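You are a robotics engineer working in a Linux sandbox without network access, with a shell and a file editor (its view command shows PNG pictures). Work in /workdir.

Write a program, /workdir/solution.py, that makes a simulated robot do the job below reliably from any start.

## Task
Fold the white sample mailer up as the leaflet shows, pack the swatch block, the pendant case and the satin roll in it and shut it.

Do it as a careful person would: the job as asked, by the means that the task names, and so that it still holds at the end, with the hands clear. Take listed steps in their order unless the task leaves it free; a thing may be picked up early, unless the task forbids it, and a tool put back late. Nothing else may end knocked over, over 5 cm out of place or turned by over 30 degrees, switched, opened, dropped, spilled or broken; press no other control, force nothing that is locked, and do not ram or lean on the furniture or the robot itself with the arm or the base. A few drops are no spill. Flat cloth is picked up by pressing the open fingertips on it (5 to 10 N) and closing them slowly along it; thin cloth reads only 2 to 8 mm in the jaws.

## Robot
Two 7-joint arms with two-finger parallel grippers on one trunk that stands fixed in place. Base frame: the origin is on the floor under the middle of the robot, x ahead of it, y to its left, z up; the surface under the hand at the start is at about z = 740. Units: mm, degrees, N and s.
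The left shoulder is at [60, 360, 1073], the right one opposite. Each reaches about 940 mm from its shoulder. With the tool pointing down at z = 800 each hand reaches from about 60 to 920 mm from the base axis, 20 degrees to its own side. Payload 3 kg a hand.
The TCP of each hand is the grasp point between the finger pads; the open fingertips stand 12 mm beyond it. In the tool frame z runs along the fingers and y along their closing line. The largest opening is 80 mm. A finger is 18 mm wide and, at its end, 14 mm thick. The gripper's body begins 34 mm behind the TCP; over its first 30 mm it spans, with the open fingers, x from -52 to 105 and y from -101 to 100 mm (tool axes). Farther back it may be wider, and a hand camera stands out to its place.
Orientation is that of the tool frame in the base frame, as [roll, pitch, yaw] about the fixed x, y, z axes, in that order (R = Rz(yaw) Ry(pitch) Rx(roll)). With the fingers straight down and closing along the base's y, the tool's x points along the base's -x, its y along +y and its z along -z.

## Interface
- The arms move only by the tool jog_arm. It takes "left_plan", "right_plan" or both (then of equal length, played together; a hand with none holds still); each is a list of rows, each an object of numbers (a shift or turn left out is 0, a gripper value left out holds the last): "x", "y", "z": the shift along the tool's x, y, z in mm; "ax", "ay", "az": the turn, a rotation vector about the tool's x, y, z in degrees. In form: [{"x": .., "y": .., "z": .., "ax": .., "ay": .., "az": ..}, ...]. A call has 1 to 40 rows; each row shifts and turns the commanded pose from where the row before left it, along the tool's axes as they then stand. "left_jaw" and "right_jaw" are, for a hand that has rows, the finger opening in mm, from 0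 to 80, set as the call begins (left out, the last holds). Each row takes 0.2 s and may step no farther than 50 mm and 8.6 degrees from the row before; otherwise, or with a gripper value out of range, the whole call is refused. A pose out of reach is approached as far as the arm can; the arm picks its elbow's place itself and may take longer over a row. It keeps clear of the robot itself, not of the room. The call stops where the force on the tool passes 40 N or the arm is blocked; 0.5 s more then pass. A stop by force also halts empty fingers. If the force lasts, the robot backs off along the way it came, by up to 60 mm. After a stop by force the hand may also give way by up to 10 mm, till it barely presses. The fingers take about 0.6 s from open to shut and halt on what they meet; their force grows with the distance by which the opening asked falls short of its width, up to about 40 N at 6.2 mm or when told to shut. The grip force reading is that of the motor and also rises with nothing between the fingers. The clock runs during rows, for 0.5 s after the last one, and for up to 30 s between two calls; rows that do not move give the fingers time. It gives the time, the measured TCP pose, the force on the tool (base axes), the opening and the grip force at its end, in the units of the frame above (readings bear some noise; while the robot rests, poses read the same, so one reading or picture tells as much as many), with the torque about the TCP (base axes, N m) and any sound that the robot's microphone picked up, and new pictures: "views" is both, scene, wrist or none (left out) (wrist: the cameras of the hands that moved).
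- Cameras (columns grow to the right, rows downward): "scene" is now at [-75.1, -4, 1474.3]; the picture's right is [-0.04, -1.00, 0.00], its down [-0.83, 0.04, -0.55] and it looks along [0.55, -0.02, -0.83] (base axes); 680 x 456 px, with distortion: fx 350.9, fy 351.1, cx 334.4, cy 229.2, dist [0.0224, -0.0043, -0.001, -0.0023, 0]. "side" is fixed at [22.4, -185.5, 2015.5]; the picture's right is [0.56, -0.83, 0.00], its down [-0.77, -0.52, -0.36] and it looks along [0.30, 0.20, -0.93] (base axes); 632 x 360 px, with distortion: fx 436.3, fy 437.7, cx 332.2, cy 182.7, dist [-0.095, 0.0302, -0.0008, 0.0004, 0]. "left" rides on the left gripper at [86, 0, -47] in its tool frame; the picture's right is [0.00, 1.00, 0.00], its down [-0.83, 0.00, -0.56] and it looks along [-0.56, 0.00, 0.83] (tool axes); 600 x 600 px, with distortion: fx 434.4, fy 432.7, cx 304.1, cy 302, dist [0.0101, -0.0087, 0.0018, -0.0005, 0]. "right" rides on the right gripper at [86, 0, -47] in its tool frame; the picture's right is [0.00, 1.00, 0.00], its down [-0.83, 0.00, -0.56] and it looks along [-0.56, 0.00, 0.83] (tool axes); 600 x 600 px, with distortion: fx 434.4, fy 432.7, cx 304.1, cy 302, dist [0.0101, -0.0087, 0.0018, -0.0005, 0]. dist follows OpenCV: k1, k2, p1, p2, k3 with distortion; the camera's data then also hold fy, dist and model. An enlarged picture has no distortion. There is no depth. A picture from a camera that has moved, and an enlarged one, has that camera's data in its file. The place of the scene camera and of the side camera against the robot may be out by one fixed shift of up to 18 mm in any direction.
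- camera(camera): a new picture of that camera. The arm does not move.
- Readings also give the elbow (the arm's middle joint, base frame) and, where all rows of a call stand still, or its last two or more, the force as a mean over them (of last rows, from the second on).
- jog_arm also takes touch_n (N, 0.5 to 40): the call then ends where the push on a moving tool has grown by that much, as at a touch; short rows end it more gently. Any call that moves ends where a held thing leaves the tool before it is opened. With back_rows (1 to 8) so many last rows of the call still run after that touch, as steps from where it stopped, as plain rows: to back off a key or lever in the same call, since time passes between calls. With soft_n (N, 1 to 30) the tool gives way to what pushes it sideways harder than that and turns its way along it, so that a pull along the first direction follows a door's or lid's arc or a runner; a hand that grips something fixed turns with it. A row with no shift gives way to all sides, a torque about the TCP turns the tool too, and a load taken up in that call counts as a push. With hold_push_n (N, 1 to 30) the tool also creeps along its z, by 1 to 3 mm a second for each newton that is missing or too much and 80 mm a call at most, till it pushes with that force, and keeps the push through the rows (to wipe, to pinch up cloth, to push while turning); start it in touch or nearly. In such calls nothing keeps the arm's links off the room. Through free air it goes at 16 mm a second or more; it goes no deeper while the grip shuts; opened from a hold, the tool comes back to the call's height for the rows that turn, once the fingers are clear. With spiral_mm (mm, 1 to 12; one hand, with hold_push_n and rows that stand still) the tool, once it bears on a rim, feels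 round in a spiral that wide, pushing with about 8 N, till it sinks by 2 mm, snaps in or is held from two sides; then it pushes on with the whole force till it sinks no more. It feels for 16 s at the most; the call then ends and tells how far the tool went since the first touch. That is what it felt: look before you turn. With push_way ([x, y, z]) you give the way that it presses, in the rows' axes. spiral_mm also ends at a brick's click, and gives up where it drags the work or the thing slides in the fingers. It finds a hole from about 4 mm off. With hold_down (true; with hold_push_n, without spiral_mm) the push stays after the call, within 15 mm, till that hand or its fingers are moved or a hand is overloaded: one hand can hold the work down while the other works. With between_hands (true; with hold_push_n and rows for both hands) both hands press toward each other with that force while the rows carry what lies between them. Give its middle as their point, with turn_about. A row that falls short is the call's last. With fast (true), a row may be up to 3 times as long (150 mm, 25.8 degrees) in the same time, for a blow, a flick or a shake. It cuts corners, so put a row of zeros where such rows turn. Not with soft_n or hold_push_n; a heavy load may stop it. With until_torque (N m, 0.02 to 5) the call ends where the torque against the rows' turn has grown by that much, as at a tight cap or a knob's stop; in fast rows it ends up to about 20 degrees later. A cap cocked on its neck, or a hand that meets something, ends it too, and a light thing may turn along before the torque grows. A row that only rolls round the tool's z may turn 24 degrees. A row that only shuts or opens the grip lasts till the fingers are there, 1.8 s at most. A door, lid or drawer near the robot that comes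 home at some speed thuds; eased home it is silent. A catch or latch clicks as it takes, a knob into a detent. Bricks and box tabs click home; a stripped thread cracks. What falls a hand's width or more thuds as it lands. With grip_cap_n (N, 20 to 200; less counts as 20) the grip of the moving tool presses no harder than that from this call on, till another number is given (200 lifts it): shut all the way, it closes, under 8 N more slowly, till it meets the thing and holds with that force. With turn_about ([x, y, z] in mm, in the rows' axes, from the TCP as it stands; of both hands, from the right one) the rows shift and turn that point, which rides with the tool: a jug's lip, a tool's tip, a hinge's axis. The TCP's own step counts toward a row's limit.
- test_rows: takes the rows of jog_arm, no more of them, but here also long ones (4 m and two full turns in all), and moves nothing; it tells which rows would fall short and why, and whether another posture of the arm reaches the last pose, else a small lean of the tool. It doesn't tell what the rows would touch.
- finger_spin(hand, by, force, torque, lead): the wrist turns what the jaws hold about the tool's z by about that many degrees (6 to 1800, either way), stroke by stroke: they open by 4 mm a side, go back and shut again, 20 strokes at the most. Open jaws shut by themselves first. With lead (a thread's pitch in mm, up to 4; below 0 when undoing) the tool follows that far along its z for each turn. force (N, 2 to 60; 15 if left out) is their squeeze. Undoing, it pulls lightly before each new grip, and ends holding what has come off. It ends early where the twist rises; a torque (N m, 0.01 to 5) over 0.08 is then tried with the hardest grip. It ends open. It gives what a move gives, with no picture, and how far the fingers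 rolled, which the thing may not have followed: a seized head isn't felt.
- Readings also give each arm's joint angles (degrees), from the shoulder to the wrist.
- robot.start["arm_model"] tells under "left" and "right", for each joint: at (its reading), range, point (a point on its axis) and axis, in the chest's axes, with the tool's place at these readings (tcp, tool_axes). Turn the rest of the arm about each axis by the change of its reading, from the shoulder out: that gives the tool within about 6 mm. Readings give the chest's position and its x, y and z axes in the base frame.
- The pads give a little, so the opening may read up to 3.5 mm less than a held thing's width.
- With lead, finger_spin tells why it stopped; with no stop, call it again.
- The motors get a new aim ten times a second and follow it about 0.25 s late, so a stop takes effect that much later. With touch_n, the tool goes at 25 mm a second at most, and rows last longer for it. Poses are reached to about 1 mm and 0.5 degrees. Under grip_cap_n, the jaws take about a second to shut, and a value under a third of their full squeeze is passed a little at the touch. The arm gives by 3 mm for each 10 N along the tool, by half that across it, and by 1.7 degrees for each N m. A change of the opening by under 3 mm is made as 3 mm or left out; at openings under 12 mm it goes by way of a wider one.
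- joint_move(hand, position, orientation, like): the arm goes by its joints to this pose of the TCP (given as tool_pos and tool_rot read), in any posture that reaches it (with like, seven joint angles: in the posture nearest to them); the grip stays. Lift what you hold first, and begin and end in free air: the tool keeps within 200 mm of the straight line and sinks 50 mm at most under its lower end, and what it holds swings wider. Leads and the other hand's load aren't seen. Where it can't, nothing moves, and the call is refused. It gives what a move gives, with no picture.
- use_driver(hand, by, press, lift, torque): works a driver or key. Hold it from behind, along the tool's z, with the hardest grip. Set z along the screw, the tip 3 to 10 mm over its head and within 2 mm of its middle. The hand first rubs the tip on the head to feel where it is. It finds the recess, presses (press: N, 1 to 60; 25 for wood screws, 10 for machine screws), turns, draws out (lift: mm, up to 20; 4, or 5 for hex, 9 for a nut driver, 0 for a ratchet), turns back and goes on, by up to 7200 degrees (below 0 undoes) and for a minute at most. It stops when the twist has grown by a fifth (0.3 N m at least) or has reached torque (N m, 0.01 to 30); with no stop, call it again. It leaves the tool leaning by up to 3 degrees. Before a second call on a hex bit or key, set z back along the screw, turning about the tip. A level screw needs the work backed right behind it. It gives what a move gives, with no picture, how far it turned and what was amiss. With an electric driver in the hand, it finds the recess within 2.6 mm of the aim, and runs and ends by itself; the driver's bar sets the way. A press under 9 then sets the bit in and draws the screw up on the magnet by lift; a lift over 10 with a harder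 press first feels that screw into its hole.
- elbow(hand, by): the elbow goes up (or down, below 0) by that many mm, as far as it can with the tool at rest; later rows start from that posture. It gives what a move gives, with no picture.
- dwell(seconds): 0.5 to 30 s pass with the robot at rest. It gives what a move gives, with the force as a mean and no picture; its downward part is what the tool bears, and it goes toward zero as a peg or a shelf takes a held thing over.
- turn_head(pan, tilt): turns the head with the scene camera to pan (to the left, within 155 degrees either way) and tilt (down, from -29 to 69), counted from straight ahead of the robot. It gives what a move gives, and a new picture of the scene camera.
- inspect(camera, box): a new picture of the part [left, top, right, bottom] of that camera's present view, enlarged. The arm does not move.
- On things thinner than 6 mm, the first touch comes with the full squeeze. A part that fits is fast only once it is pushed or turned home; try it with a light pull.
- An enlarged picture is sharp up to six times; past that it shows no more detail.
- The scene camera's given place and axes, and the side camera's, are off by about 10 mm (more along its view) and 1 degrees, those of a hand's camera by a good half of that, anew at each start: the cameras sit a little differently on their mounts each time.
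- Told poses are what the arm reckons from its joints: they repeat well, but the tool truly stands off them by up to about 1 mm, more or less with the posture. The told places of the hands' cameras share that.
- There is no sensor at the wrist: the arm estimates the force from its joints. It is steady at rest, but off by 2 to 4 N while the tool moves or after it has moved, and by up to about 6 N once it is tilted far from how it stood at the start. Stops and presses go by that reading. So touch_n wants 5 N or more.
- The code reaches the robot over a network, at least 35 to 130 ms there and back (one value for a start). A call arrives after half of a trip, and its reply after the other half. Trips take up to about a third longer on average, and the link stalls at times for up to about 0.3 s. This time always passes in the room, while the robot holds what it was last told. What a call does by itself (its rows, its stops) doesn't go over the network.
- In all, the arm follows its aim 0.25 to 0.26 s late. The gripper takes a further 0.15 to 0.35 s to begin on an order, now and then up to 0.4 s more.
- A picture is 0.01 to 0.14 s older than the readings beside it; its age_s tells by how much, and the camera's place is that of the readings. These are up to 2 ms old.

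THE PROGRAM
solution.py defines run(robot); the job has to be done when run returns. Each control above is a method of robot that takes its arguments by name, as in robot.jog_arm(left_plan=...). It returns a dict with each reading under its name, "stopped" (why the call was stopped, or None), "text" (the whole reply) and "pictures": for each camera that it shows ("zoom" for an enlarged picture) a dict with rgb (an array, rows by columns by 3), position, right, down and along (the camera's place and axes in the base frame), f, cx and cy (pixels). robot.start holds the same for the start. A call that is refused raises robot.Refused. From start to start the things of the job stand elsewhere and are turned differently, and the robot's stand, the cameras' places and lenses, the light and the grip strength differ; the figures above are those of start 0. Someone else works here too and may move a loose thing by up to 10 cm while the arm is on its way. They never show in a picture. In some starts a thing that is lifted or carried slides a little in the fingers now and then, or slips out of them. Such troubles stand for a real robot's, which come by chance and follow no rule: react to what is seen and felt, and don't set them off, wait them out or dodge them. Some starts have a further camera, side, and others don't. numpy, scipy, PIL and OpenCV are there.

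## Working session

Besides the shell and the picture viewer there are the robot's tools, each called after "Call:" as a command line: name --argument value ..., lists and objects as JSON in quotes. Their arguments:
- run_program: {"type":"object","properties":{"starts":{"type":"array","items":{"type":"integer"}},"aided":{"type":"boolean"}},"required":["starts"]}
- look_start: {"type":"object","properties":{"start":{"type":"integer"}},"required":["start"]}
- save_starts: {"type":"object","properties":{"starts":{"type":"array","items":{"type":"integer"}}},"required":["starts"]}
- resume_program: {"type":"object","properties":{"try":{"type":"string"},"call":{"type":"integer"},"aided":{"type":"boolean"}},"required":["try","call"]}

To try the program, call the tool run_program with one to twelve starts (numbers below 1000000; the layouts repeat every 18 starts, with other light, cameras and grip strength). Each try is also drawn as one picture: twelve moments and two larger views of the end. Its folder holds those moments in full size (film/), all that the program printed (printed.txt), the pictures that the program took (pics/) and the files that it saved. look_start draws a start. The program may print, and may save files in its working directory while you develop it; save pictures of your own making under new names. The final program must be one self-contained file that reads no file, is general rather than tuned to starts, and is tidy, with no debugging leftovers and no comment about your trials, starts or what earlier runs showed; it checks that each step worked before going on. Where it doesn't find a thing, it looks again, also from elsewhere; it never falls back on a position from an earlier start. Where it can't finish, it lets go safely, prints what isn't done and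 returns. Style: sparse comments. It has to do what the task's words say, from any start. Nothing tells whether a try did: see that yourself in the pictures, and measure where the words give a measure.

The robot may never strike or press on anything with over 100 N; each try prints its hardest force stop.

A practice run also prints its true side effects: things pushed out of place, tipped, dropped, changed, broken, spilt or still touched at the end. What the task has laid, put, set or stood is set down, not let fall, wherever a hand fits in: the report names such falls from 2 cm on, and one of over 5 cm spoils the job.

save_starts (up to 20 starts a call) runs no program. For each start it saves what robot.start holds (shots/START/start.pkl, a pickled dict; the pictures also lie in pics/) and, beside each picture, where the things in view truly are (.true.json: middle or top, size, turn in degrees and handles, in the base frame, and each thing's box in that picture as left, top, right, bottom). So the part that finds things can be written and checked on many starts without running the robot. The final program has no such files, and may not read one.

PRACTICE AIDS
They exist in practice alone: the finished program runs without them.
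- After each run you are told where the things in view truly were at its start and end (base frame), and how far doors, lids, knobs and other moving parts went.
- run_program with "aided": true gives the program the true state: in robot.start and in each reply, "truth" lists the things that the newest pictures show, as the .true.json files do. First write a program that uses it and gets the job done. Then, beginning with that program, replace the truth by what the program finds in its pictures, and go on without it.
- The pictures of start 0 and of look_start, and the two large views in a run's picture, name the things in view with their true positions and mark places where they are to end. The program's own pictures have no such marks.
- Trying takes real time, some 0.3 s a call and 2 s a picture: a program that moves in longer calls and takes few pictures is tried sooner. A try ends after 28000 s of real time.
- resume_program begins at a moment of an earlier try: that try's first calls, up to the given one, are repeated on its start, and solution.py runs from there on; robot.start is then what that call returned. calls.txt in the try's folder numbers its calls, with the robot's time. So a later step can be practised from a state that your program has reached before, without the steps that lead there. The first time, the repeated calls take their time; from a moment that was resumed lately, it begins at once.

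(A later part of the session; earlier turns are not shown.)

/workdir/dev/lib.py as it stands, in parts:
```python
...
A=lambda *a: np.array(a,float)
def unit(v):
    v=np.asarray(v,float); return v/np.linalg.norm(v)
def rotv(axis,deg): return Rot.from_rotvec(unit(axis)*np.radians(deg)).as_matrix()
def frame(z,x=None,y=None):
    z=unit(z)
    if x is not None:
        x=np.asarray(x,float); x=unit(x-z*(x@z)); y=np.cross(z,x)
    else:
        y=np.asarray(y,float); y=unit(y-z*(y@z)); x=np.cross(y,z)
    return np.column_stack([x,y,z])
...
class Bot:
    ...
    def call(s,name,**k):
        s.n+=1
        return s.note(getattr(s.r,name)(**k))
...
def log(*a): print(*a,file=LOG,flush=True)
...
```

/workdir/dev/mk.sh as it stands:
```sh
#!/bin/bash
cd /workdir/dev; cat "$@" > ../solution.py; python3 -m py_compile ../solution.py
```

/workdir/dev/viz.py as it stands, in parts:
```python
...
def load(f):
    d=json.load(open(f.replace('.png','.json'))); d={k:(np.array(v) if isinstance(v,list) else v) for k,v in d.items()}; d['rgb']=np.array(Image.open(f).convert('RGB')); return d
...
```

```bash
cd /workdir/dev; cat > kin.py <<'E'
class Arm:
    def __init__(s,m,chest=(0,0,1073.)):
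        s.q0=np.radians(m['at']); s.lim=np.radians(m['range']); s.pt=np.array(m['point'])+chest; s.ax=np.array([unit(a) for a in m['axis']])
        s.p0=np.array(m['tcp'])+chest; u,_,vt=np.linalg.svd(np.array(m['tool_axes']).T); s.R0=u@vt
    def fk(s,q):
        R=np.eye(3); t=np.zeros(3); P=[];X=[]
        for i in range(7):
            P.append(R@s.pt[i]+t); X.append(R@s.ax[i])
            a=s.ax[i]; K=np.array([[0,-a[2],a[1]],[a[2],0,-a[0]],[-a[1],a[0],0]]); d=q[i]-s.q0[i]
            Ri=np.eye(3)+math.sin(d)*K+(1-math.cos(d))*K@K
            t=R@(s.pt[i]-Ri@s.pt[i])+t; R=R@Ri
        return R@s.p0+t,R@s.R0,np.array(P),np.array(X)
E
cat > e10.py <<'E'
def run(robot):
    b=Bot(robot); rng=np.random.default_rng(int(robot.start['left_tool_pos'][0]))
    data=[]; home={'left':(A(430,400,1100),frame(z=-W,x=A(-1,0,0))),'right':(A(430,-300,1100),frame(z=-W,x=A(-1,0,0)))}
    def go(**k):
        try: r=b.go(step=45,turn=8,**k)
        except RuntimeError: r=b.last
        data.append(dict(l=r['left_joint angles'],r=r['right_joint angles'],lp=r['left_tool_pos'],rp=r['right_tool_pos'],lr=r['left_tool_rot'],rr=r['right_tool_rot'],stop=r['stopped'],
            msg=[l for l in r['text'].split('\n') if 'reach' in l]))
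        return r
    for i in range(45):
        go(**home)
        c=A(rng.uniform(340,500),rng.uniform(30,260),1080)
        P={}
        for h,sg in (('left',1),('right',-1)):
            yaw=rng.uniform(-200,60)*-sg*1.0; lean=rng.uniform(0,35); az=np.radians(rng.uniform(30,200))*sg
            Rl=rotv(A(-np.sin(az),np.cos(az),0),lean)
            P[h]=[Rl@rotv(W,-yaw*f*1.0)@home[h][1] for f in (.5,1)]
        a=np.radians(rng.uniform(20,160)); d=A(np.cos(a),np.sin(a),0)
        go(left=[(home['left'][0],P['left'][0]),(c+d*200+A(0,60,0),P['left'][1])],right=[(home['right'][0],P['right'][0]),(c-d*200-A(0,100,0),P['right'][1])])
        go(left=(c+d*105,P['left'][1]))
        go(right=(c-d*105+A(0,0,rng.uniform(-30,50)),P['right'][1]))
        go(left=[(b.cmd['left'][0]+A(0,120,0),P['left'][1]),(home['left'][0],P['left'][0])],right=[(b.cmd['right'][0]+A(0,-120,0),P['right'][1]),(home['right'][0],P['right'][0])])
    json.dump(dict(model=robot.start['arm_model'],data=data),open('data.json','w'))
    r=b.call('test_rows',right_plan=[dict(y=900)]); log(r)
E
./mk.sh lib.py e10.py
```

```text
(no output)
```

Call:
run_program --starts '[4]'

```text
start 4: the program ran to its end; ended at 585 s after 226 calls; force stops 0; side effects: none; picture: runs/017_start4/film.png
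truly, at the start (base frame, mm): white sample mailer middle [510.0, 163.0, 741.0], turned -108.0 degrees; swatch block middle [496.0, -192.0, 758.0], turned 135.0 degrees; white sample mailer inside top [514.0, 162.0, 743.0], turned -108.0 degrees; pendant case middle [559.0, -135.0, 758.0], turned 128.0 degrees; satin roll middle [622.0, -78.0, 758.0], turned 132.0 degrees; sample board middle [559.0, -135.0, 744.0], turned 132.0 degrees; white sample mailer left outer wall middle [551.0, 292.0, 741.0], turned to 0.0 degrees (shut 90.0, open 0.0); white sample mailer left wall top middle [560.0, 321.0, 741.0], turned to 0.0 degrees (shut 90.0, open 0.0); white sample mailer left inner wall middle [569.0, 349.0, 741.0], turned to 0.0 degrees (shut 90.0, open 0.0); white sample mailer left front ear middle [459.0, 323.0, 741.0], turned to -0.0 degrees (shut 90.0, open 0.0); white sample mailer left back ear middle [644.0, 265.0, 741.0], turned to 0.0 degrees (shut 90.0, open 0.0); white sample mailer right lid wing middle [663.0, -7.0, 741.0], turned to 0.0 degrees (shut 90.0, open 0.0); white sample mailer front wall middle [417.0, 193.0, 741.0], turned to 0.0 degrees (shut 90.0, open 0.0); white sample mailer right back ear middle [561.0, 4.0, 741.0], turned to 0.0 degrees (shut 90.0, open 0.0); white sample mailer back wall middle [604.0, 134.0, 741.0], turned to -0.0 degrees (shut 90.0, open 0.0); mailing box lid middle [945.0, -183.0, 900.0], turned to 25.8 degrees (shut 0.0, open 125.0)
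truly, at the end (base frame, mm): white sample mailer middle [510.0, 163.0, 741.0], turned -108.0 degrees; swatch block middle [496.0, -192.0, 758.0], turned 135.0 degrees; white sample mailer inside top [514.0, 162.0, 743.0], turned -108.0 degrees; pendant case middle [559.0, -135.0, 758.0], turned 128.0 degrees; satin roll middle [622.0, -78.0, 758.0], turned 132.0 degrees; white sample mailer left front ear middle [459.0, 323.0, 741.0], turned to -0.0 degrees (shut 90.0, open 0.0); white sample mailer left inner wall middle [569.0, 349.0, 741.0], turned to 0.0 degrees (shut 90.0, open 0.0); white sample mailer left wall top middle [560.0, 321.0, 741.0], turned to 0.0 degrees (shut 90.0, open 0.0); white sample mailer left outer wall middle [551.0, 292.0, 741.0], turned to 0.0 degrees (shut 90.0, open 0.0); sample board middle [559.0, -135.0, 744.0], turned 132.0 degrees; white sample mailer front wall middle [417.0, 193.0, 741.0], turned to 0.0 degrees (shut 90.0, open 0.0); white sample mailer left back ear middle [644.0, 265.0, 741.0], turned to 0.0 degrees (shut 90.0, open 0.0)
truly, parts that move: white sample mailer left outer wall turns from 90 (shut) to 0 (open) degrees: 0 at the start, 0 to 0 on the way, 0 at the end; white sample mailer left wall top turns from 90 (shut) to 0 (open) degrees: 0 at the start, 0 to 0 on the way, 0 at the end; white sample mailer left inner wall turns from 90 (shut) to 0 (open) degrees: 0 at the start, 0 to 0 on the way, 0 at the end; white sample mailer left front ear turns from 90 (shut) to 0 (open) degrees: -0 at the start, -0 to -0 on the way, -0 at the end; white sample mailer left back ear turns from 90 (shut) to 0 (open) degrees: 0 at the start, 0 to 0 on the way, 0 at the end; white sample mailer right lid wing turns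 from 90 (shut) to 0 (open) degrees: 0 at the start, 0 to 0 on the way, 0 at the end; white sample mailer front wall turns from 90 (shut) to 0 (open) degrees: 0 at the start, 0 to 0 on the way, 0 at the end; white sample mailer right back ear turns from 90 (shut) to 0 (open) degrees: 0 at the start, 0 to 0 on the way, 0 at the end
```

```bash
cd /workdir; d=$(ls -d runs/* | tail -1); tail -1 $d/log.txt | cut -c1-900; python3 - <<E
import json,re,collections
D=json.load(open('$d/data.json'))['data']
print(collections.Counter(re.sub(r'[0-9.]+','#',m.split('(')[-1]) for d in D for m in d['msg']))
print([d['stop'][:80] for d in D if d['stop']])
for d in D[0:60:5]: print(d['l'],d['r'])
E
```

```text
{'stopped': None, 'text': 'right hand would fall short: row 1 (row 1: the arm would meet the other arm; short by 249.0 mm and 0.0 degrees; no clear posture reaches the last pose from here)', 'right hand would fall short': 'row 1 (row 1: the arm would meet the other arm; short by 249.0 mm and 0.0 degrees; no clear posture reaches the last pose from here)', 'pictures': {}}
Counter({'# is at the shoulder); short by # mm and # degrees)': 1})
[]
[-1.4, -32.5, -4.3, 145.9, -2.5, 66.6, -4.0] [7.5, -32.1, 1.6, 145.6, 0.9, 66.5, 8.2]
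[-2.6, -32.7, -3.1, 146.1, -2.1, 66.5, -4.2] [8.4, -32.0, 0.7, 145.5, 0.4, 66.5, 9.0]
[23.5, -36.4, -25.9, 145.6, -16.2, 68.8, 8.2] [8.9, -32.2, 0.3, 145.5, 0.1, 66.5, 9.2]
[23.5, -36.6, -25.9, 145.6, -16.3, 68.8, 8.4] [4.9, -32.4, 3.9, 145.6, 2.3, 66.5, 7.4]
[30.4, -38.7, -31.7, 145.2, -20.4, 70.3, 12.0] [7.1, -32.1, 1.7, 145.5, 1.2, 66.5, 8.1]
[29.8, -38.3, -31.2, 145.0, -20.0, 70.2, 11.4] [6.5, -32.2, 2.4, 145.5, 1.2, 66.5, 8.2]
[28.8, -37.7, -30.4, 144.8, -19.2, 70.2, 11.0] [3.7, -32.2, 4.8, 145.4, 2.8, 66.8, 6.9]
[29.0, -37.8, -30.5, 144.7, -19.2, 70.5, 11.1] [5.9, -32.3, 3.0, 145.5, 1.5, 66.7, 8.2]
[25.1, -36.6, -27.4, 145.1, -16.9, 69.3, 8.9] [8.3, -32.1, 0.8, 145.4, 0.4, 66.7, 8.8]
[25.8, -36.9, -27.9, 145.1, -17.4, 69.5, 9.3] [7.0, -32.3, 2.0, 145.5, 1.2, 66.7, 8.3]
[26.1, -36.8, -28.3, 144.9, -17.5, 69.6, 9.4] [8.2, -32.1, 0.9, 145.4, 0.3, 66.9, 9.1]
[27.3, -37.7, -29.2, 145.1, -18.4, 69.7, 10.0] [9.8, -32.4, -0.8, 145.4, -0.5, 66.8, 9.5]
```

```bash
cd /workdir; ls; ls dev runs; cat dev/lib.py; cat dev/mk.sh; cat dev/kin.py; cat dev/viz.py
```

```text
__pycache__
dev
pics
runs
shots
solution.py
start0
dev:
e1.py
e10.py
e2.py
e3.py
e4.py
e5.py
e6.py
e7.py
e8.py
e9.py
kin.py
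lib.py
mk.sh
viz.py

runs:
002_start0
003_start6
004_start6
005_start6
006_start6
007_start6
008_start6
009_start6
010_start6
011_start5
012_start5
013_start5
014_start5
015_start5
016_start5
017_start4
import numpy as np, json, math
from scipy.spatial.transform import Rotation as Rot
np.set_printoptions(precision=1, suppress=True, linewidth=200)
A=lambda *a: np.array(a,float)
def unit(v):
    v=np.asarray(v,float); return v/np.linalg.norm(v)
def rotv(axis,deg): return Rot.from_rotvec(unit(axis)*np.radians(deg)).as_matrix()
def frame(z,x=None,y=None):
    z=unit(z)
    if x is not None:
        x=np.asarray(x,float); x=unit(x-z*(x@z)); y=np.cross(z,x)
    else:
        y=np.asarray(y,float); y=unit(y-z*(y@z)); x=np.cross(y,z)
    return np.column_stack([x,y,z])
SH={'back wall':'B','front wall':'F','lid':'lid','tuck flap':'tuck'}
for a,c in (('left','L'),('right','R')):
    SH.update({a+' back ear':c+'be',a+' front ear':c+'fe',a+' outer wall':c+'o',a+' wall top':c+'t',a+' inner wall':c+'i',a+' lid wing':c+'w'})
class Bot:
    def __init__(s,robot):
        s.r=robot; s.last=robot.start; s.truth={}; s.n=0; s.note(robot.start); s.cmd={h:s.pose(h) for h in ('left','right')}
    def note(s,r):
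        if 'left_tool_pos' in r: s.last=r
        for t in r.get('truth') or []: s.truth[t['name'].replace('white sample mailer','m').strip()]=dict(t,time=s.last['time'])
        return r
    def call(s,name,**k):
        s.n+=1
        return s.note(getattr(s.r,name)(**k))
    def pose(s,h):
        return np.array(s.last[h+'_tool_pos'],float),Rot.from_euler('xyz',s.last[h+'_tool_rot'],degrees=True).as_matrix()
    def force(s,h): return np.array(s.last[h+'_force'])
    def go(s,left=None,right=None,step=30,turn=7,**k):
        W={h:w for h,w in (('left',left),('right',right)) if w is not None}
        W={h:([w] if isinstance(w,tuple) else list(w)) for h,w in W.items()}
        m=max(len(w) for w in W.values())
        for h in W: W[h]=[s.cmd[h]]+W[h]+[W[h][-1]]*(m-len(W[h]))
        rows={h:[] for h in W}
        for i in range(m):
            n=1
            for h,w in W.items():
                n=max(n,math.ceil(np.linalg.norm(w[i+1][0]-w[i][0])/step-1e-6),math.ceil(np.degrees(Rot.from_matrix(w[i][1].T@w[i+1][1]).magnitude())/turn-1e-6))
            for h,w in W.items():
                (p0,R0),(p1,R1)=w[i],w[i+1]
                rv=Rot.from_matrix(R0.T@R1).as_rotvec()/n
                for j in range(n):
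                    R=R0@Rot.from_rotvec(rv*j).as_matrix()
                    d=R.T@(p1-p0)/n; a=np.degrees(rv)
                    rows[h].append(dict(x=float(d[0]),y=float(d[1]),z=float(d[2]),ax=float(a[0]),ay=float(a[1]),az=float(a[2])))
        N=len(next(iter(rows.values())))
        views=k.pop('views',None)
        for i in range(0,N,40):
            kk=dict(k)
            if views and i+40>=N: kk['views']=views
            r=s.call('jog_arm',**{h+'_plan':rows[h][i:i+40] for h in rows},**kk)
            if r['stopped']: log('  stopped:',r['stopped'][:90]); break
        for h,w in W.items():
            e=np.linalg.norm(s.pose(h)[0]-w[-1][0])
            s.cmd[h]=s.pose(h) if (r['stopped'] or e>8 or 'hold_push_n' in k) else w[-1]
            if e>6 and 'hold_push_n' not in k and not r['stopped']:
                log('  SHORT',h,round(e,1),[l for l in r['text'].split('\n') if ': [' not in l and '_' not in l.split(':')[0]])
                if e>25: raise RuntimeError('short')
        if 'sound' in r['text'] or 'heard' in r['text']: log('  SOUND',s.n,[l for l in r['text'].split('\n') if 'sound' in l or 'heard' in l])
        return r
    def wait(s,hands,n=3,**k):
        r=s.call('jog_arm',**{h+'_plan':[dict(x=0)]*n for h in hands},**k)
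        if 'hold_push_n' in k:
            for h in hands: s.cmd[h]=s.pose(h)
        return r
    def angles(s,fresh=True):
        return ' '.join(f"{SH[n[2:]]}={t['now']:.0f}" for n,t in sorted(s.truth.items()) if 'now' in t and n.startswith('m ') and abs(t['now'])>.6 and (not fresh or t['time']>=s.last['time']-.5))
class Box:
    def __init__(s,c,yaw,z=740.):
        a=np.radians(yaw); s.yaw=yaw; s.c=A(c[0],c[1],z); s.M=np.array([[np.cos(a),-np.sin(a),0],[np.sin(a),np.cos(a),0],[0,0,1]])
    def P(s,*p): return s.c+s.M@np.array(p if len(p)==3 else p[0],float)
    def inv(s,p): return s.M.T@(np.asarray(p,float)-s.c)
    def at(s,p,R,pt=(0,0,0)):
        R=s.M@R
        return (s.P(p)-R@np.array(pt,float),R)
def tbox(b):
    m=b.truth['m']; return Box(m['centre'],m['yaw'])
U,V,W=np.eye(3)
LOG=open('log.txt','w')
def log(*a): print(*a,file=LOG,flush=True)
def report(b,tag,views='scene'):
    if views: b.call('camera',camera=views)
    m=b.truth['m']
    log(b.n,tag,'|',b.angles(),'| m',m['centre'],m['yaw'],m['tilt'],'F',b.force('left'),b.force('right'))
def zoom(b,P,hw=60,camera='scene'):
    p=b.cam; X=np.asarray(P,float)-p['position']; z=X@p['along']
    q=A(p['f']*(X@p['right'])/z+p['cx'],p['f']*(X@p['down'])/z+p['cy'])
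    return b.call('inspect',camera=camera,box=[int(max(0,q[0]-hw*1.5)),int(max(0,q[1]-hw)),int(min(679,q[0]+hw*1.5)),int(min(455,q[1]+hw))])

def tip(b,B,h,pt):
    p,R=b.pose(h); return B.inv(p+R@A(*pt))
def st(b,B,h,pt,tag):
    p,R=b.cmd[h]
    log(b.n,tag,'tip',tip(b,B,h,pt),'cmd',B.inv(p+R@A(*pt)),'F',B.M.T@b.force(h),'gap',b.last[h+'_finger_gap'])
#!/bin/bash
cd /workdir/dev; cat "$@" > ../solution.py; python3 -m py_compile ../solution.py
class Arm:
    def __init__(s,m,chest=(0,0,1073.)):
        s.q0=np.radians(m['at']); s.lim=np.radians(m['range']); s.pt=np.array(m['point'])+chest; s.ax=np.array([unit(a) for a in m['axis']])
        s.p0=np.array(m['tcp'])+chest; u,_,vt=np.linalg.svd(np.array(m['tool_axes']).T); s.R0=u@vt
    def fk(s,q):
        R=np.eye(3); t=np.zeros(3); P=[];X=[]
        for i in range(7):
            P.append(R@s.pt[i]+t); X.append(R@s.ax[i])
            a=s.ax[i]; K=np.array([[0,-a[2],a[1]],[a[2],0,-a[0]],[-a[1],a[0],0]]); d=q[i]-s.q0[i]
            Ri=np.eye(3)+math.sin(d)*K+(1-math.cos(d))*K@K
            t=R@(s.pt[i]-Ri@s.pt[i])+t; R=R@Ri
        return R@s.p0+t,R@s.R0,np.array(P),np.array(X)
import numpy as np, json, cv2, glob
from PIL import Image
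def load(f):
    d=json.load(open(f.replace('.png','.json'))); d={k:(np.array(v) if isinstance(v,list) else v) for k,v in d.items()}; d['rgb']=np.array(Image.open(f).convert('RGB')); return d
def project(p,X):
    X=np.asarray(X,float)-p['position']; z=X@p['along']; x=X@p['right']/z; y=X@p['down']/z
    if 'dist' in p:
        k1,k2,p1,p2,k3=p['dist']; r=x*x+y*y; g=1+k1*r+k2*r*r+k3*r**3
        x,y=x*g+2*p1*x*y+p2*(r+2*x*x),y*g+p1*(r+2*y*y)+2*p2*x*y
    return np.stack([p['f']*x+p['cx'],p.get('fy',p['f'])*y+p['cy']],-1)
def rect(p,c,u,v,ur,vr,s):
    U,V=np.meshgrid(np.arange(ur[0],ur[1],1/s),np.arange(vr[1],vr[0],-1/s))
    q=project(p,c+U[...,None]*u+V[...,None]*v).astype(np.float32)
    return cv2.remap(p['rgb'],q[...,0],q[...,1],cv2.INTER_CUBIC)
```

View /workdir/start0/pics/000_scene.png

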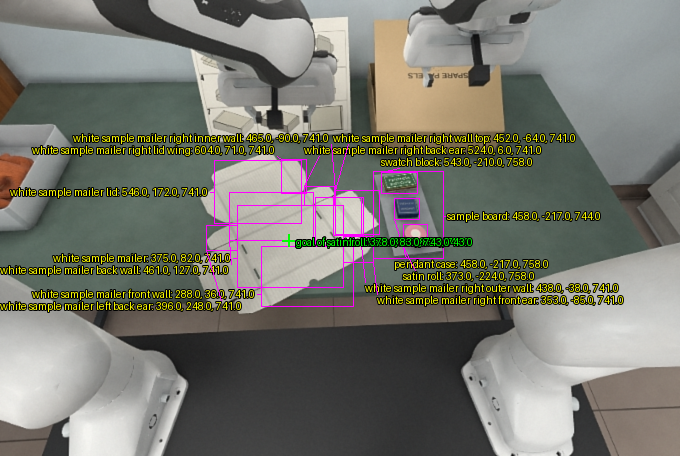

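```bash
cd /workdir; cat dev/e9.py; echo ------; cat dev/e8.py; ls pics shots/0 shots/0/pics runs/016_start5 runs/016_start5/pics | head -80
```

```text
def run(robot):
    b=Bot(robot); B=Box((425,171),-113); b.cam=robot.start['pictures']['scene']
    RL=frame(z=-W+.38*U,x=-U)
    b.go(left=[B.at((-135,-20,30),frame(z=-W,x=-U),(0,0,12)),B.at((-190,-20,30),RL,(0,0,12)),B.at((-190,-20,10),RL,(0,0,12))])
    r=b.go(left=B.at((-190,-20,-5),RL,(0,0,12)),touch_n=6,step=2)
    b.wait(['left'],5,hold_push_n=15,hold_down=True)
    R0=frame(z=-W-.5*V*0,x=-V); pt=(0,14,12); v=-93
    def arc(a,r,p=pt): return B.at((104.7+r*np.cos(np.radians(a)),v,2+r*np.sin(np.radians(a))),R0,p)
    def over(a): # contact moves on to the finger's end face
        return arc(a,50,(0,14,12)) if a<100 else arc(a,50,(0,14-min(14,(a-100)*.3),12+2))
    def path(a0,a1): return [arc(a,52) if a<=175 else arc(175,52) for a in np.arange(a0,a1+(1 if a1>a0 else -1),5 if a1>a0 else -5)]
    a=40
    for amax in (115,135,155,170):
        b.go(right=path(a,amax)); report(b,f'push {amax}'); st(b,B,'right',pt,'')
        a=40; b.go(right=path(amax,a)); report(b,f'rel {amax}')
    b.call('dwell',seconds=30); report(b,'later')
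    # reverse
    q=(0,-14,12)
    b.go(right=[arc(40,90),arc(90,95),arc(120,90,q),arc(125,55,q)])
    for amin in (75,60,45,25,8):
        b.go(right=[arc(a,55,q) for a in np.arange(125,amin-1,-3)]); report(b,f'back {amin}'); st(b,B,'right',q,'')
        b.go(right=[arc(a,55,q) for a in np.arange(amin,126,6)]); report(b,f'rel {amin}')
    b.go(right=[arc(120,90,q),arc(90,95),arc(20,90),arc(15,55)])
    for amax in (70,95):
        b.go(right=path(15,amax)); report(b,f'push {amax}'); st(b,B,'right',pt,'')
        b.go(right=path(amax,15)); report(b,f'rel {amax}')
------
def run(robot):
    b=Bot(robot); B=tbox(b); b.cam=robot.start['pictures']['scene']
    RL=frame(z=-W,x=-U)
    b.go(right=(A(450,-330,1050),b.pose('right')[1]),right_jaw=0)
    b.go(left=B.at((-135,-20,150),RL,(0,0,12)),left_jaw=80)
    b.go(left=B.at((-135,-20,10),RL,(0,0,12)))
    r=b.go(left=B.at((-135,-20,-5),RL,(0,0,12)),touch_n=6,step=2)
    b.wait(['left'],5,hold_push_n=25,hold_down=True)
    R0=frame(z=-W,x=-V)  # y=-U
    R=rotv(V,-1)@R0
    pt=(0,14,12); v=-93
    b.go(right=B.at((177,v,130),R,pt))
    b.go(right=B.at((177,v,8),R,pt))
    b.go(right=B.at((177,v,-5),R,pt),touch_n=6,step=2); st(b,B,'right',pt,'touch')
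    h=tip(b,B,'right',pt)[2]-.5
    b.go(right=B.at((167.5,v,h),R,pt),step=2); st(b,B,'right',pt,'push')
    rad=167.5-104.7
    arc=lambda a,r,t=-1: B.at((104.7+r*np.cos(np.radians(a)),v,h+r*np.sin(np.radians(a))),rotv(V,t)@R0,pt)
    b.go(right=[arc(a,rad) for a in np.arange(0,41,2.5)]); st(b,B,'right',pt,'lift'); report(b,40)
    if b.truth['m right front ear']['now']<20: return
    b.go(right=[arc(a,rad) for a in np.arange(40,71,2.5)]); st(b,B,'right',pt,'lift'); report(b,70)
    b.go(right=arc(70,rad+15)); report(b,'rel')
    for amax in (85,100,115,130,145):
        a0=b.truth['m right front ear']['now']-8
        b.go(right=[arc(a0,rad+15),arc(a0,rad-8)])
        b.go(right=[arc(a,rad-8) for a in np.arange(a0,amax+1,4)]); report(b,f'push {amax}'); st(b,B,'right',pt,'')
        if amax==115: b.call('dwell',seconds=20)
        b.go(right=[arc(a,rad-8) for a in np.arange(amax,amax-60,-8)]); report(b,f'rel {amax}')
    b.call('dwell',seconds=30); report(b,'later')
pics:

runs/016_start5:
calls.txt
film
film.png
log.txt
pics
printed.txt
solution.py

runs/016_start5/pics:
032_scene.json
032_scene.png
038_scene.json
038_scene.png
040_scene.json
040_scene.png
042_scene.json
042_scene.png
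044_scene.json
044_scene.png
047_scene.json
047_scene.png
050_scene.json
050_scene.png
053_scene.json
053_scene.png
056_scene.json
056_scene.png
059_scene.json
059_scene.png
063_scene.json
063_scene.png
065_scene.json
065_scene.png
067_scene.json
067_scene.png
069_scene.json
069_scene.png
071_scene.json
071_scene.png
073_scene.json
073_scene.png
075_scene.json
075_scene.png
077_scene.json
077_scene.png
080_scene.json
080_scene.png
082_scene.json
082_scene.png
085_scene.json
085_scene.png
087_scene.json
087_scene.png
089_scene.json
089_scene.png
091_scene.json
091_scene.png

shots/0:
pics
start.pkl

shots/0/pics:
000_left.json
000_left.png
000_left.true.json
000_right.json
000_right.png
000_right.true.json
000_scene.json
000_scene.png
000_scene.true.json
000_side.json
000_side.png
000_side.true.json
```

```bash
cd /workdir; python3 -c "
import pickle,json
d=pickle.load(open('shots/0/start.pkl','rb'))
print(d.keys()); print(json.dumps(d['arm_model'])); print(d['text'][:200])
"; cat shots/0/pics/*scene.true.json | python3 -c "
import json,sys
d=json.load(sys.stdin)
for t in (d if isinstance(d,list) else d['things']): print(t)
" | cut -c1-400
```

```text
dict_keys(['stopped', 'text', 'time', 'left_tool_pos', 'left_tool_rot', 'left_force', 'left_torque', 'left_finger_gap', 'left_grasp_force', 'left_joint angles', 'left_elbow', 'right_tool_pos', 'right_tool_rot', 'right_force', 'right_torque', 'right_finger_gap', 'right_grasp_force', 'right_joint angles', 'right_elbow', 'chest position', 'chest axes', 'head pan, tilt', 'pictures', 'arm_model'])
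{"left": {"at": [29.21, -3.69, 5.54, 128.78, 0.42, 54.9, 34.48], "range": [[-164.0, 164.0], [-99.0, 99.0], [-164.0, 164.0], [6.0, 174.0], [-164.0, 164.0], [-33.0, 179.0], [-209.0, 119.0]], "point": [[60.0, 360.0, 0.0], [60.0, 360.0, 0.0], [42.3, 369.9, 315.3], [109.9, 323.0, 320.6], [407.6, 117.7, 167.3], [407.6, 117.7, 167.3], [480.1, 67.9, 60.3]], "axis": [[0.0, 0.0, -1.0], [0.4881, 0.8728, 0.0], [0.0561, -0.0314, -0.9979], [0.5698, 0.8217, 0.0062], [-0.6743, 0.4632, 0.5751], [0.5664, 0.8242, 0.0002], [0.0, -0.0003, 1.0]], "slides": [false, false, false, false, false, false, false], "tcp": [480.1, 67.9, -39.7], "tool_axes": [[-1.0, 0.0002, 0.0], [0.0002, 1.0, 0.0003], [0.0, 0.0003, -1.0]]}, "right": {"at": [5.68, -14.61, 6.74, 133.13, 1.92, 61.38, 11.22], "range": [[-164.0, 164.0], [-99.0, 99.0], [-164.0, 164.0], [6.0, 174.0], [-164.0, 164.0], [-33.0, 179.0], [-209.0, 119.0]], "point": [[60.0, -360.0, 0.0], [60.0, -360.0, 0.0], [-19.3, -367.9, 305.8], [58.6, -350.4, 326.4], [427.4, -274.0, 215.0], [427.4, -274.0, 215.0], [513.7, -256.8, 108.1]], "axis": [[0.0, 0.0, 1.0], [-0.099, 0.9951, 0.0], [-0.251, -0.025, 0.9677], [-0.2113, 0.977, -0.0296], [0.861, 0.1717, -0.4787], [-0.1957, 0.9807, -0.0002], [0.0005, -0.0001, -1.0]], "slides": [false, false, false, false, false, false, false], "tcp": [513.8, -256.8, 8.1], "tool_axes": [[-1.0, -0.0011, -0.0005], [-0.0011, 1.0, -0.0001], [0.0005, -0.0001, -1.0]]}}
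time: 0.0
left_tool_pos: [480.1, 68.0, 1033.4]
left_tool_rot: [180.0, 0.0, -180.0]
left_force: [0.0, 0.0, 0.0]
left_torque: [0.0, 0.0, 0.0]
left_finger_gap: 80.1
left_grasp_force: 0.1
left_joint angle
{'name': 'white sample mailer', 'centre': [375.0, 82.0, 741.0], 'size': [216.0, 143.0, 3.0], 'yaw': -62.0, 'tilt': 0, 'foot_top_z': [740.0, 743.0], 'box': [237, 205, 343, 287]}
{'name': 'swatch block', 'centre': [543.0, -210.0, 758.0], 'size': [85.0, 45.0, 18.0], 'yaw': -82.0, 'tilt': 0, 'foot_top_z': [749.0, 767.0], 'box': [381, 172, 417, 193]}
{'name': 'white sample mailer inside', 'top': [378.0, 83.0, 743.0], 'size': [172.0, 116.0], 'yaw': -62.0}
{'name': 'pendant case', 'centre': [458.0, -217.0, 758.0], 'size': [52.0, 52.0, 18.0], 'yaw': -89.0, 'tilt': 0, 'foot_top_z': [749.0, 767.0], 'box': [394, 198, 419, 219]}
{'name': 'satin roll', 'centre': [373.0, -224.0, 758.0], 'size': [52.0, 52.0, 18.0], 'yaw': -85.0, 'tilt': 0, 'foot_top_z': [749.0, 767.0], 'box': [403, 224, 427, 246]}
{'name': 'white sample mailer back wall', 'centre': [461.0, 127.0, 741.0], 'moves': 'turns', 'axis': [0.47, -0.88, 0.0], 'pivot': [438.0, 115.0, 741.0], 'now': -0.0, 'shut_open': [90.0, 0.0], 'box': [229, 192, 313, 240]}
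{'name': 'white sample mailer right back ear', 'centre': [524.0, 6.0, 741.0], 'handles': [[533.0, -20.0, 741.0]], 'moves': 'turns', 'axis': [-0.88, -0.47, 0.0], 'pivot': [511.0, 35.0, 741.0], 'now': 0.0, 'shut_open': [90.0, 0.0], 'box': [304, 186, 334, 205]}
{'name': 'white sample mailer right outer wall', 'centre': [438.0, -38.0, 741.0], 'moves': 'turns', 'axis': [-0.88, -0.47, 0.0], 'pivot': [425.0, -14.0, 741.0], 'now': 0.0, 'shut_open': [90.0, 0.0], 'box': [315, 197, 361, 245]}
{'name': 'white sample mailer right lid wing', 'centre': [604.0, 71.0, 741.0], 'handles': [[626.0, 64.0, 741.0]], 'moves': 'turns', 'axis': [-0.88, -0.47, 0.0], 'pivot': [590.0, 86.0, 741.0], 'now': 0.0, 'shut_open': [90.0, 0.0], 'box': [281, 159, 306, 193]}
{'name': 'white sample mailer lid', 'centre': [546.0, 172.0, 741.0], 'moves': 'turns', 'axis': [0.47, -0.88, 0.0], 'pivot': [485.0, 140.0, 741.0], 'now': 0.0, 'shut_open': [90.0, 0.0], 'box': [214, 160, 301, 223]}
{'name': 'white sample mailer right wall top', 'centre': [452.0, -64.0, 741.0], 'moves': 'turns', 'axis': [-0.88, -0.47, 0.0], 'pivot': [450.0, -61.0, 741.0], 'now': 0.0, 'shut_open': [90.0, 0.0], 'box': [333, 197, 363, 235]}
{'name': 'white sample mailer right inner wall', 'centre': [465.0, -90.0, 741.0], 'handles': [[474.0, -106.0, 741.0]], 'moves': 'turns', 'axis': [-0.88, -0.47, 0.0], 'pivot': [453.0, -67.0, 741.0], 'now': 0.0, 'shut_open': [90.0, 0.0], 'box': [335, 190, 379, 234]}
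{'name': 'sample board', 'centre': [458.0, -217.0, 744.0], 'size': [120.0, 260.0, 9.0], 'yaw': -85.0, 'tilt': 0, 'foot_top_z': [740.0, 749.0], 'box': [373, 171, 443, 258]}
{'name': 'white sample mailer front wall', 'centre': [288.0, 36.0, 741.0], 'moves': 'turns', 'axis': [-0.47, 0.88, 0.0], 'pivot': [311.0, 48.0, 741.0], 'now': 0.0, 'shut_open': [90.0, 0.0], 'box': [261, 246, 353, 306]}
{'name': 'white sample mailer left back ear', 'centre': [396.0, 248.0, 741.0], 'handles': [[380.0, 270.0, 741.0]], 'moves': 'turns', 'axis': [0.88, 0.47, 0.0], 'pivot': [413.0, 220.0, 741.0], 'now': 0.0, 'shut_open': [90.0, 0.0], 'box': [206, 225, 237, 250]}
{'name': 'white sample mailer right front ear', 'centre': [353.0, -85.0, 741.0], 'handles': [[369.0, -107.0, 741.0]], 'moves': 'turns', 'axis': [-0.88, -0.47, 0.0], 'pivot': [336.0, -57.0, 741.0], 'now': -0.0, 'shut_open': [90.0, 0.0], 'box': [343, 236, 373, 262]}
```

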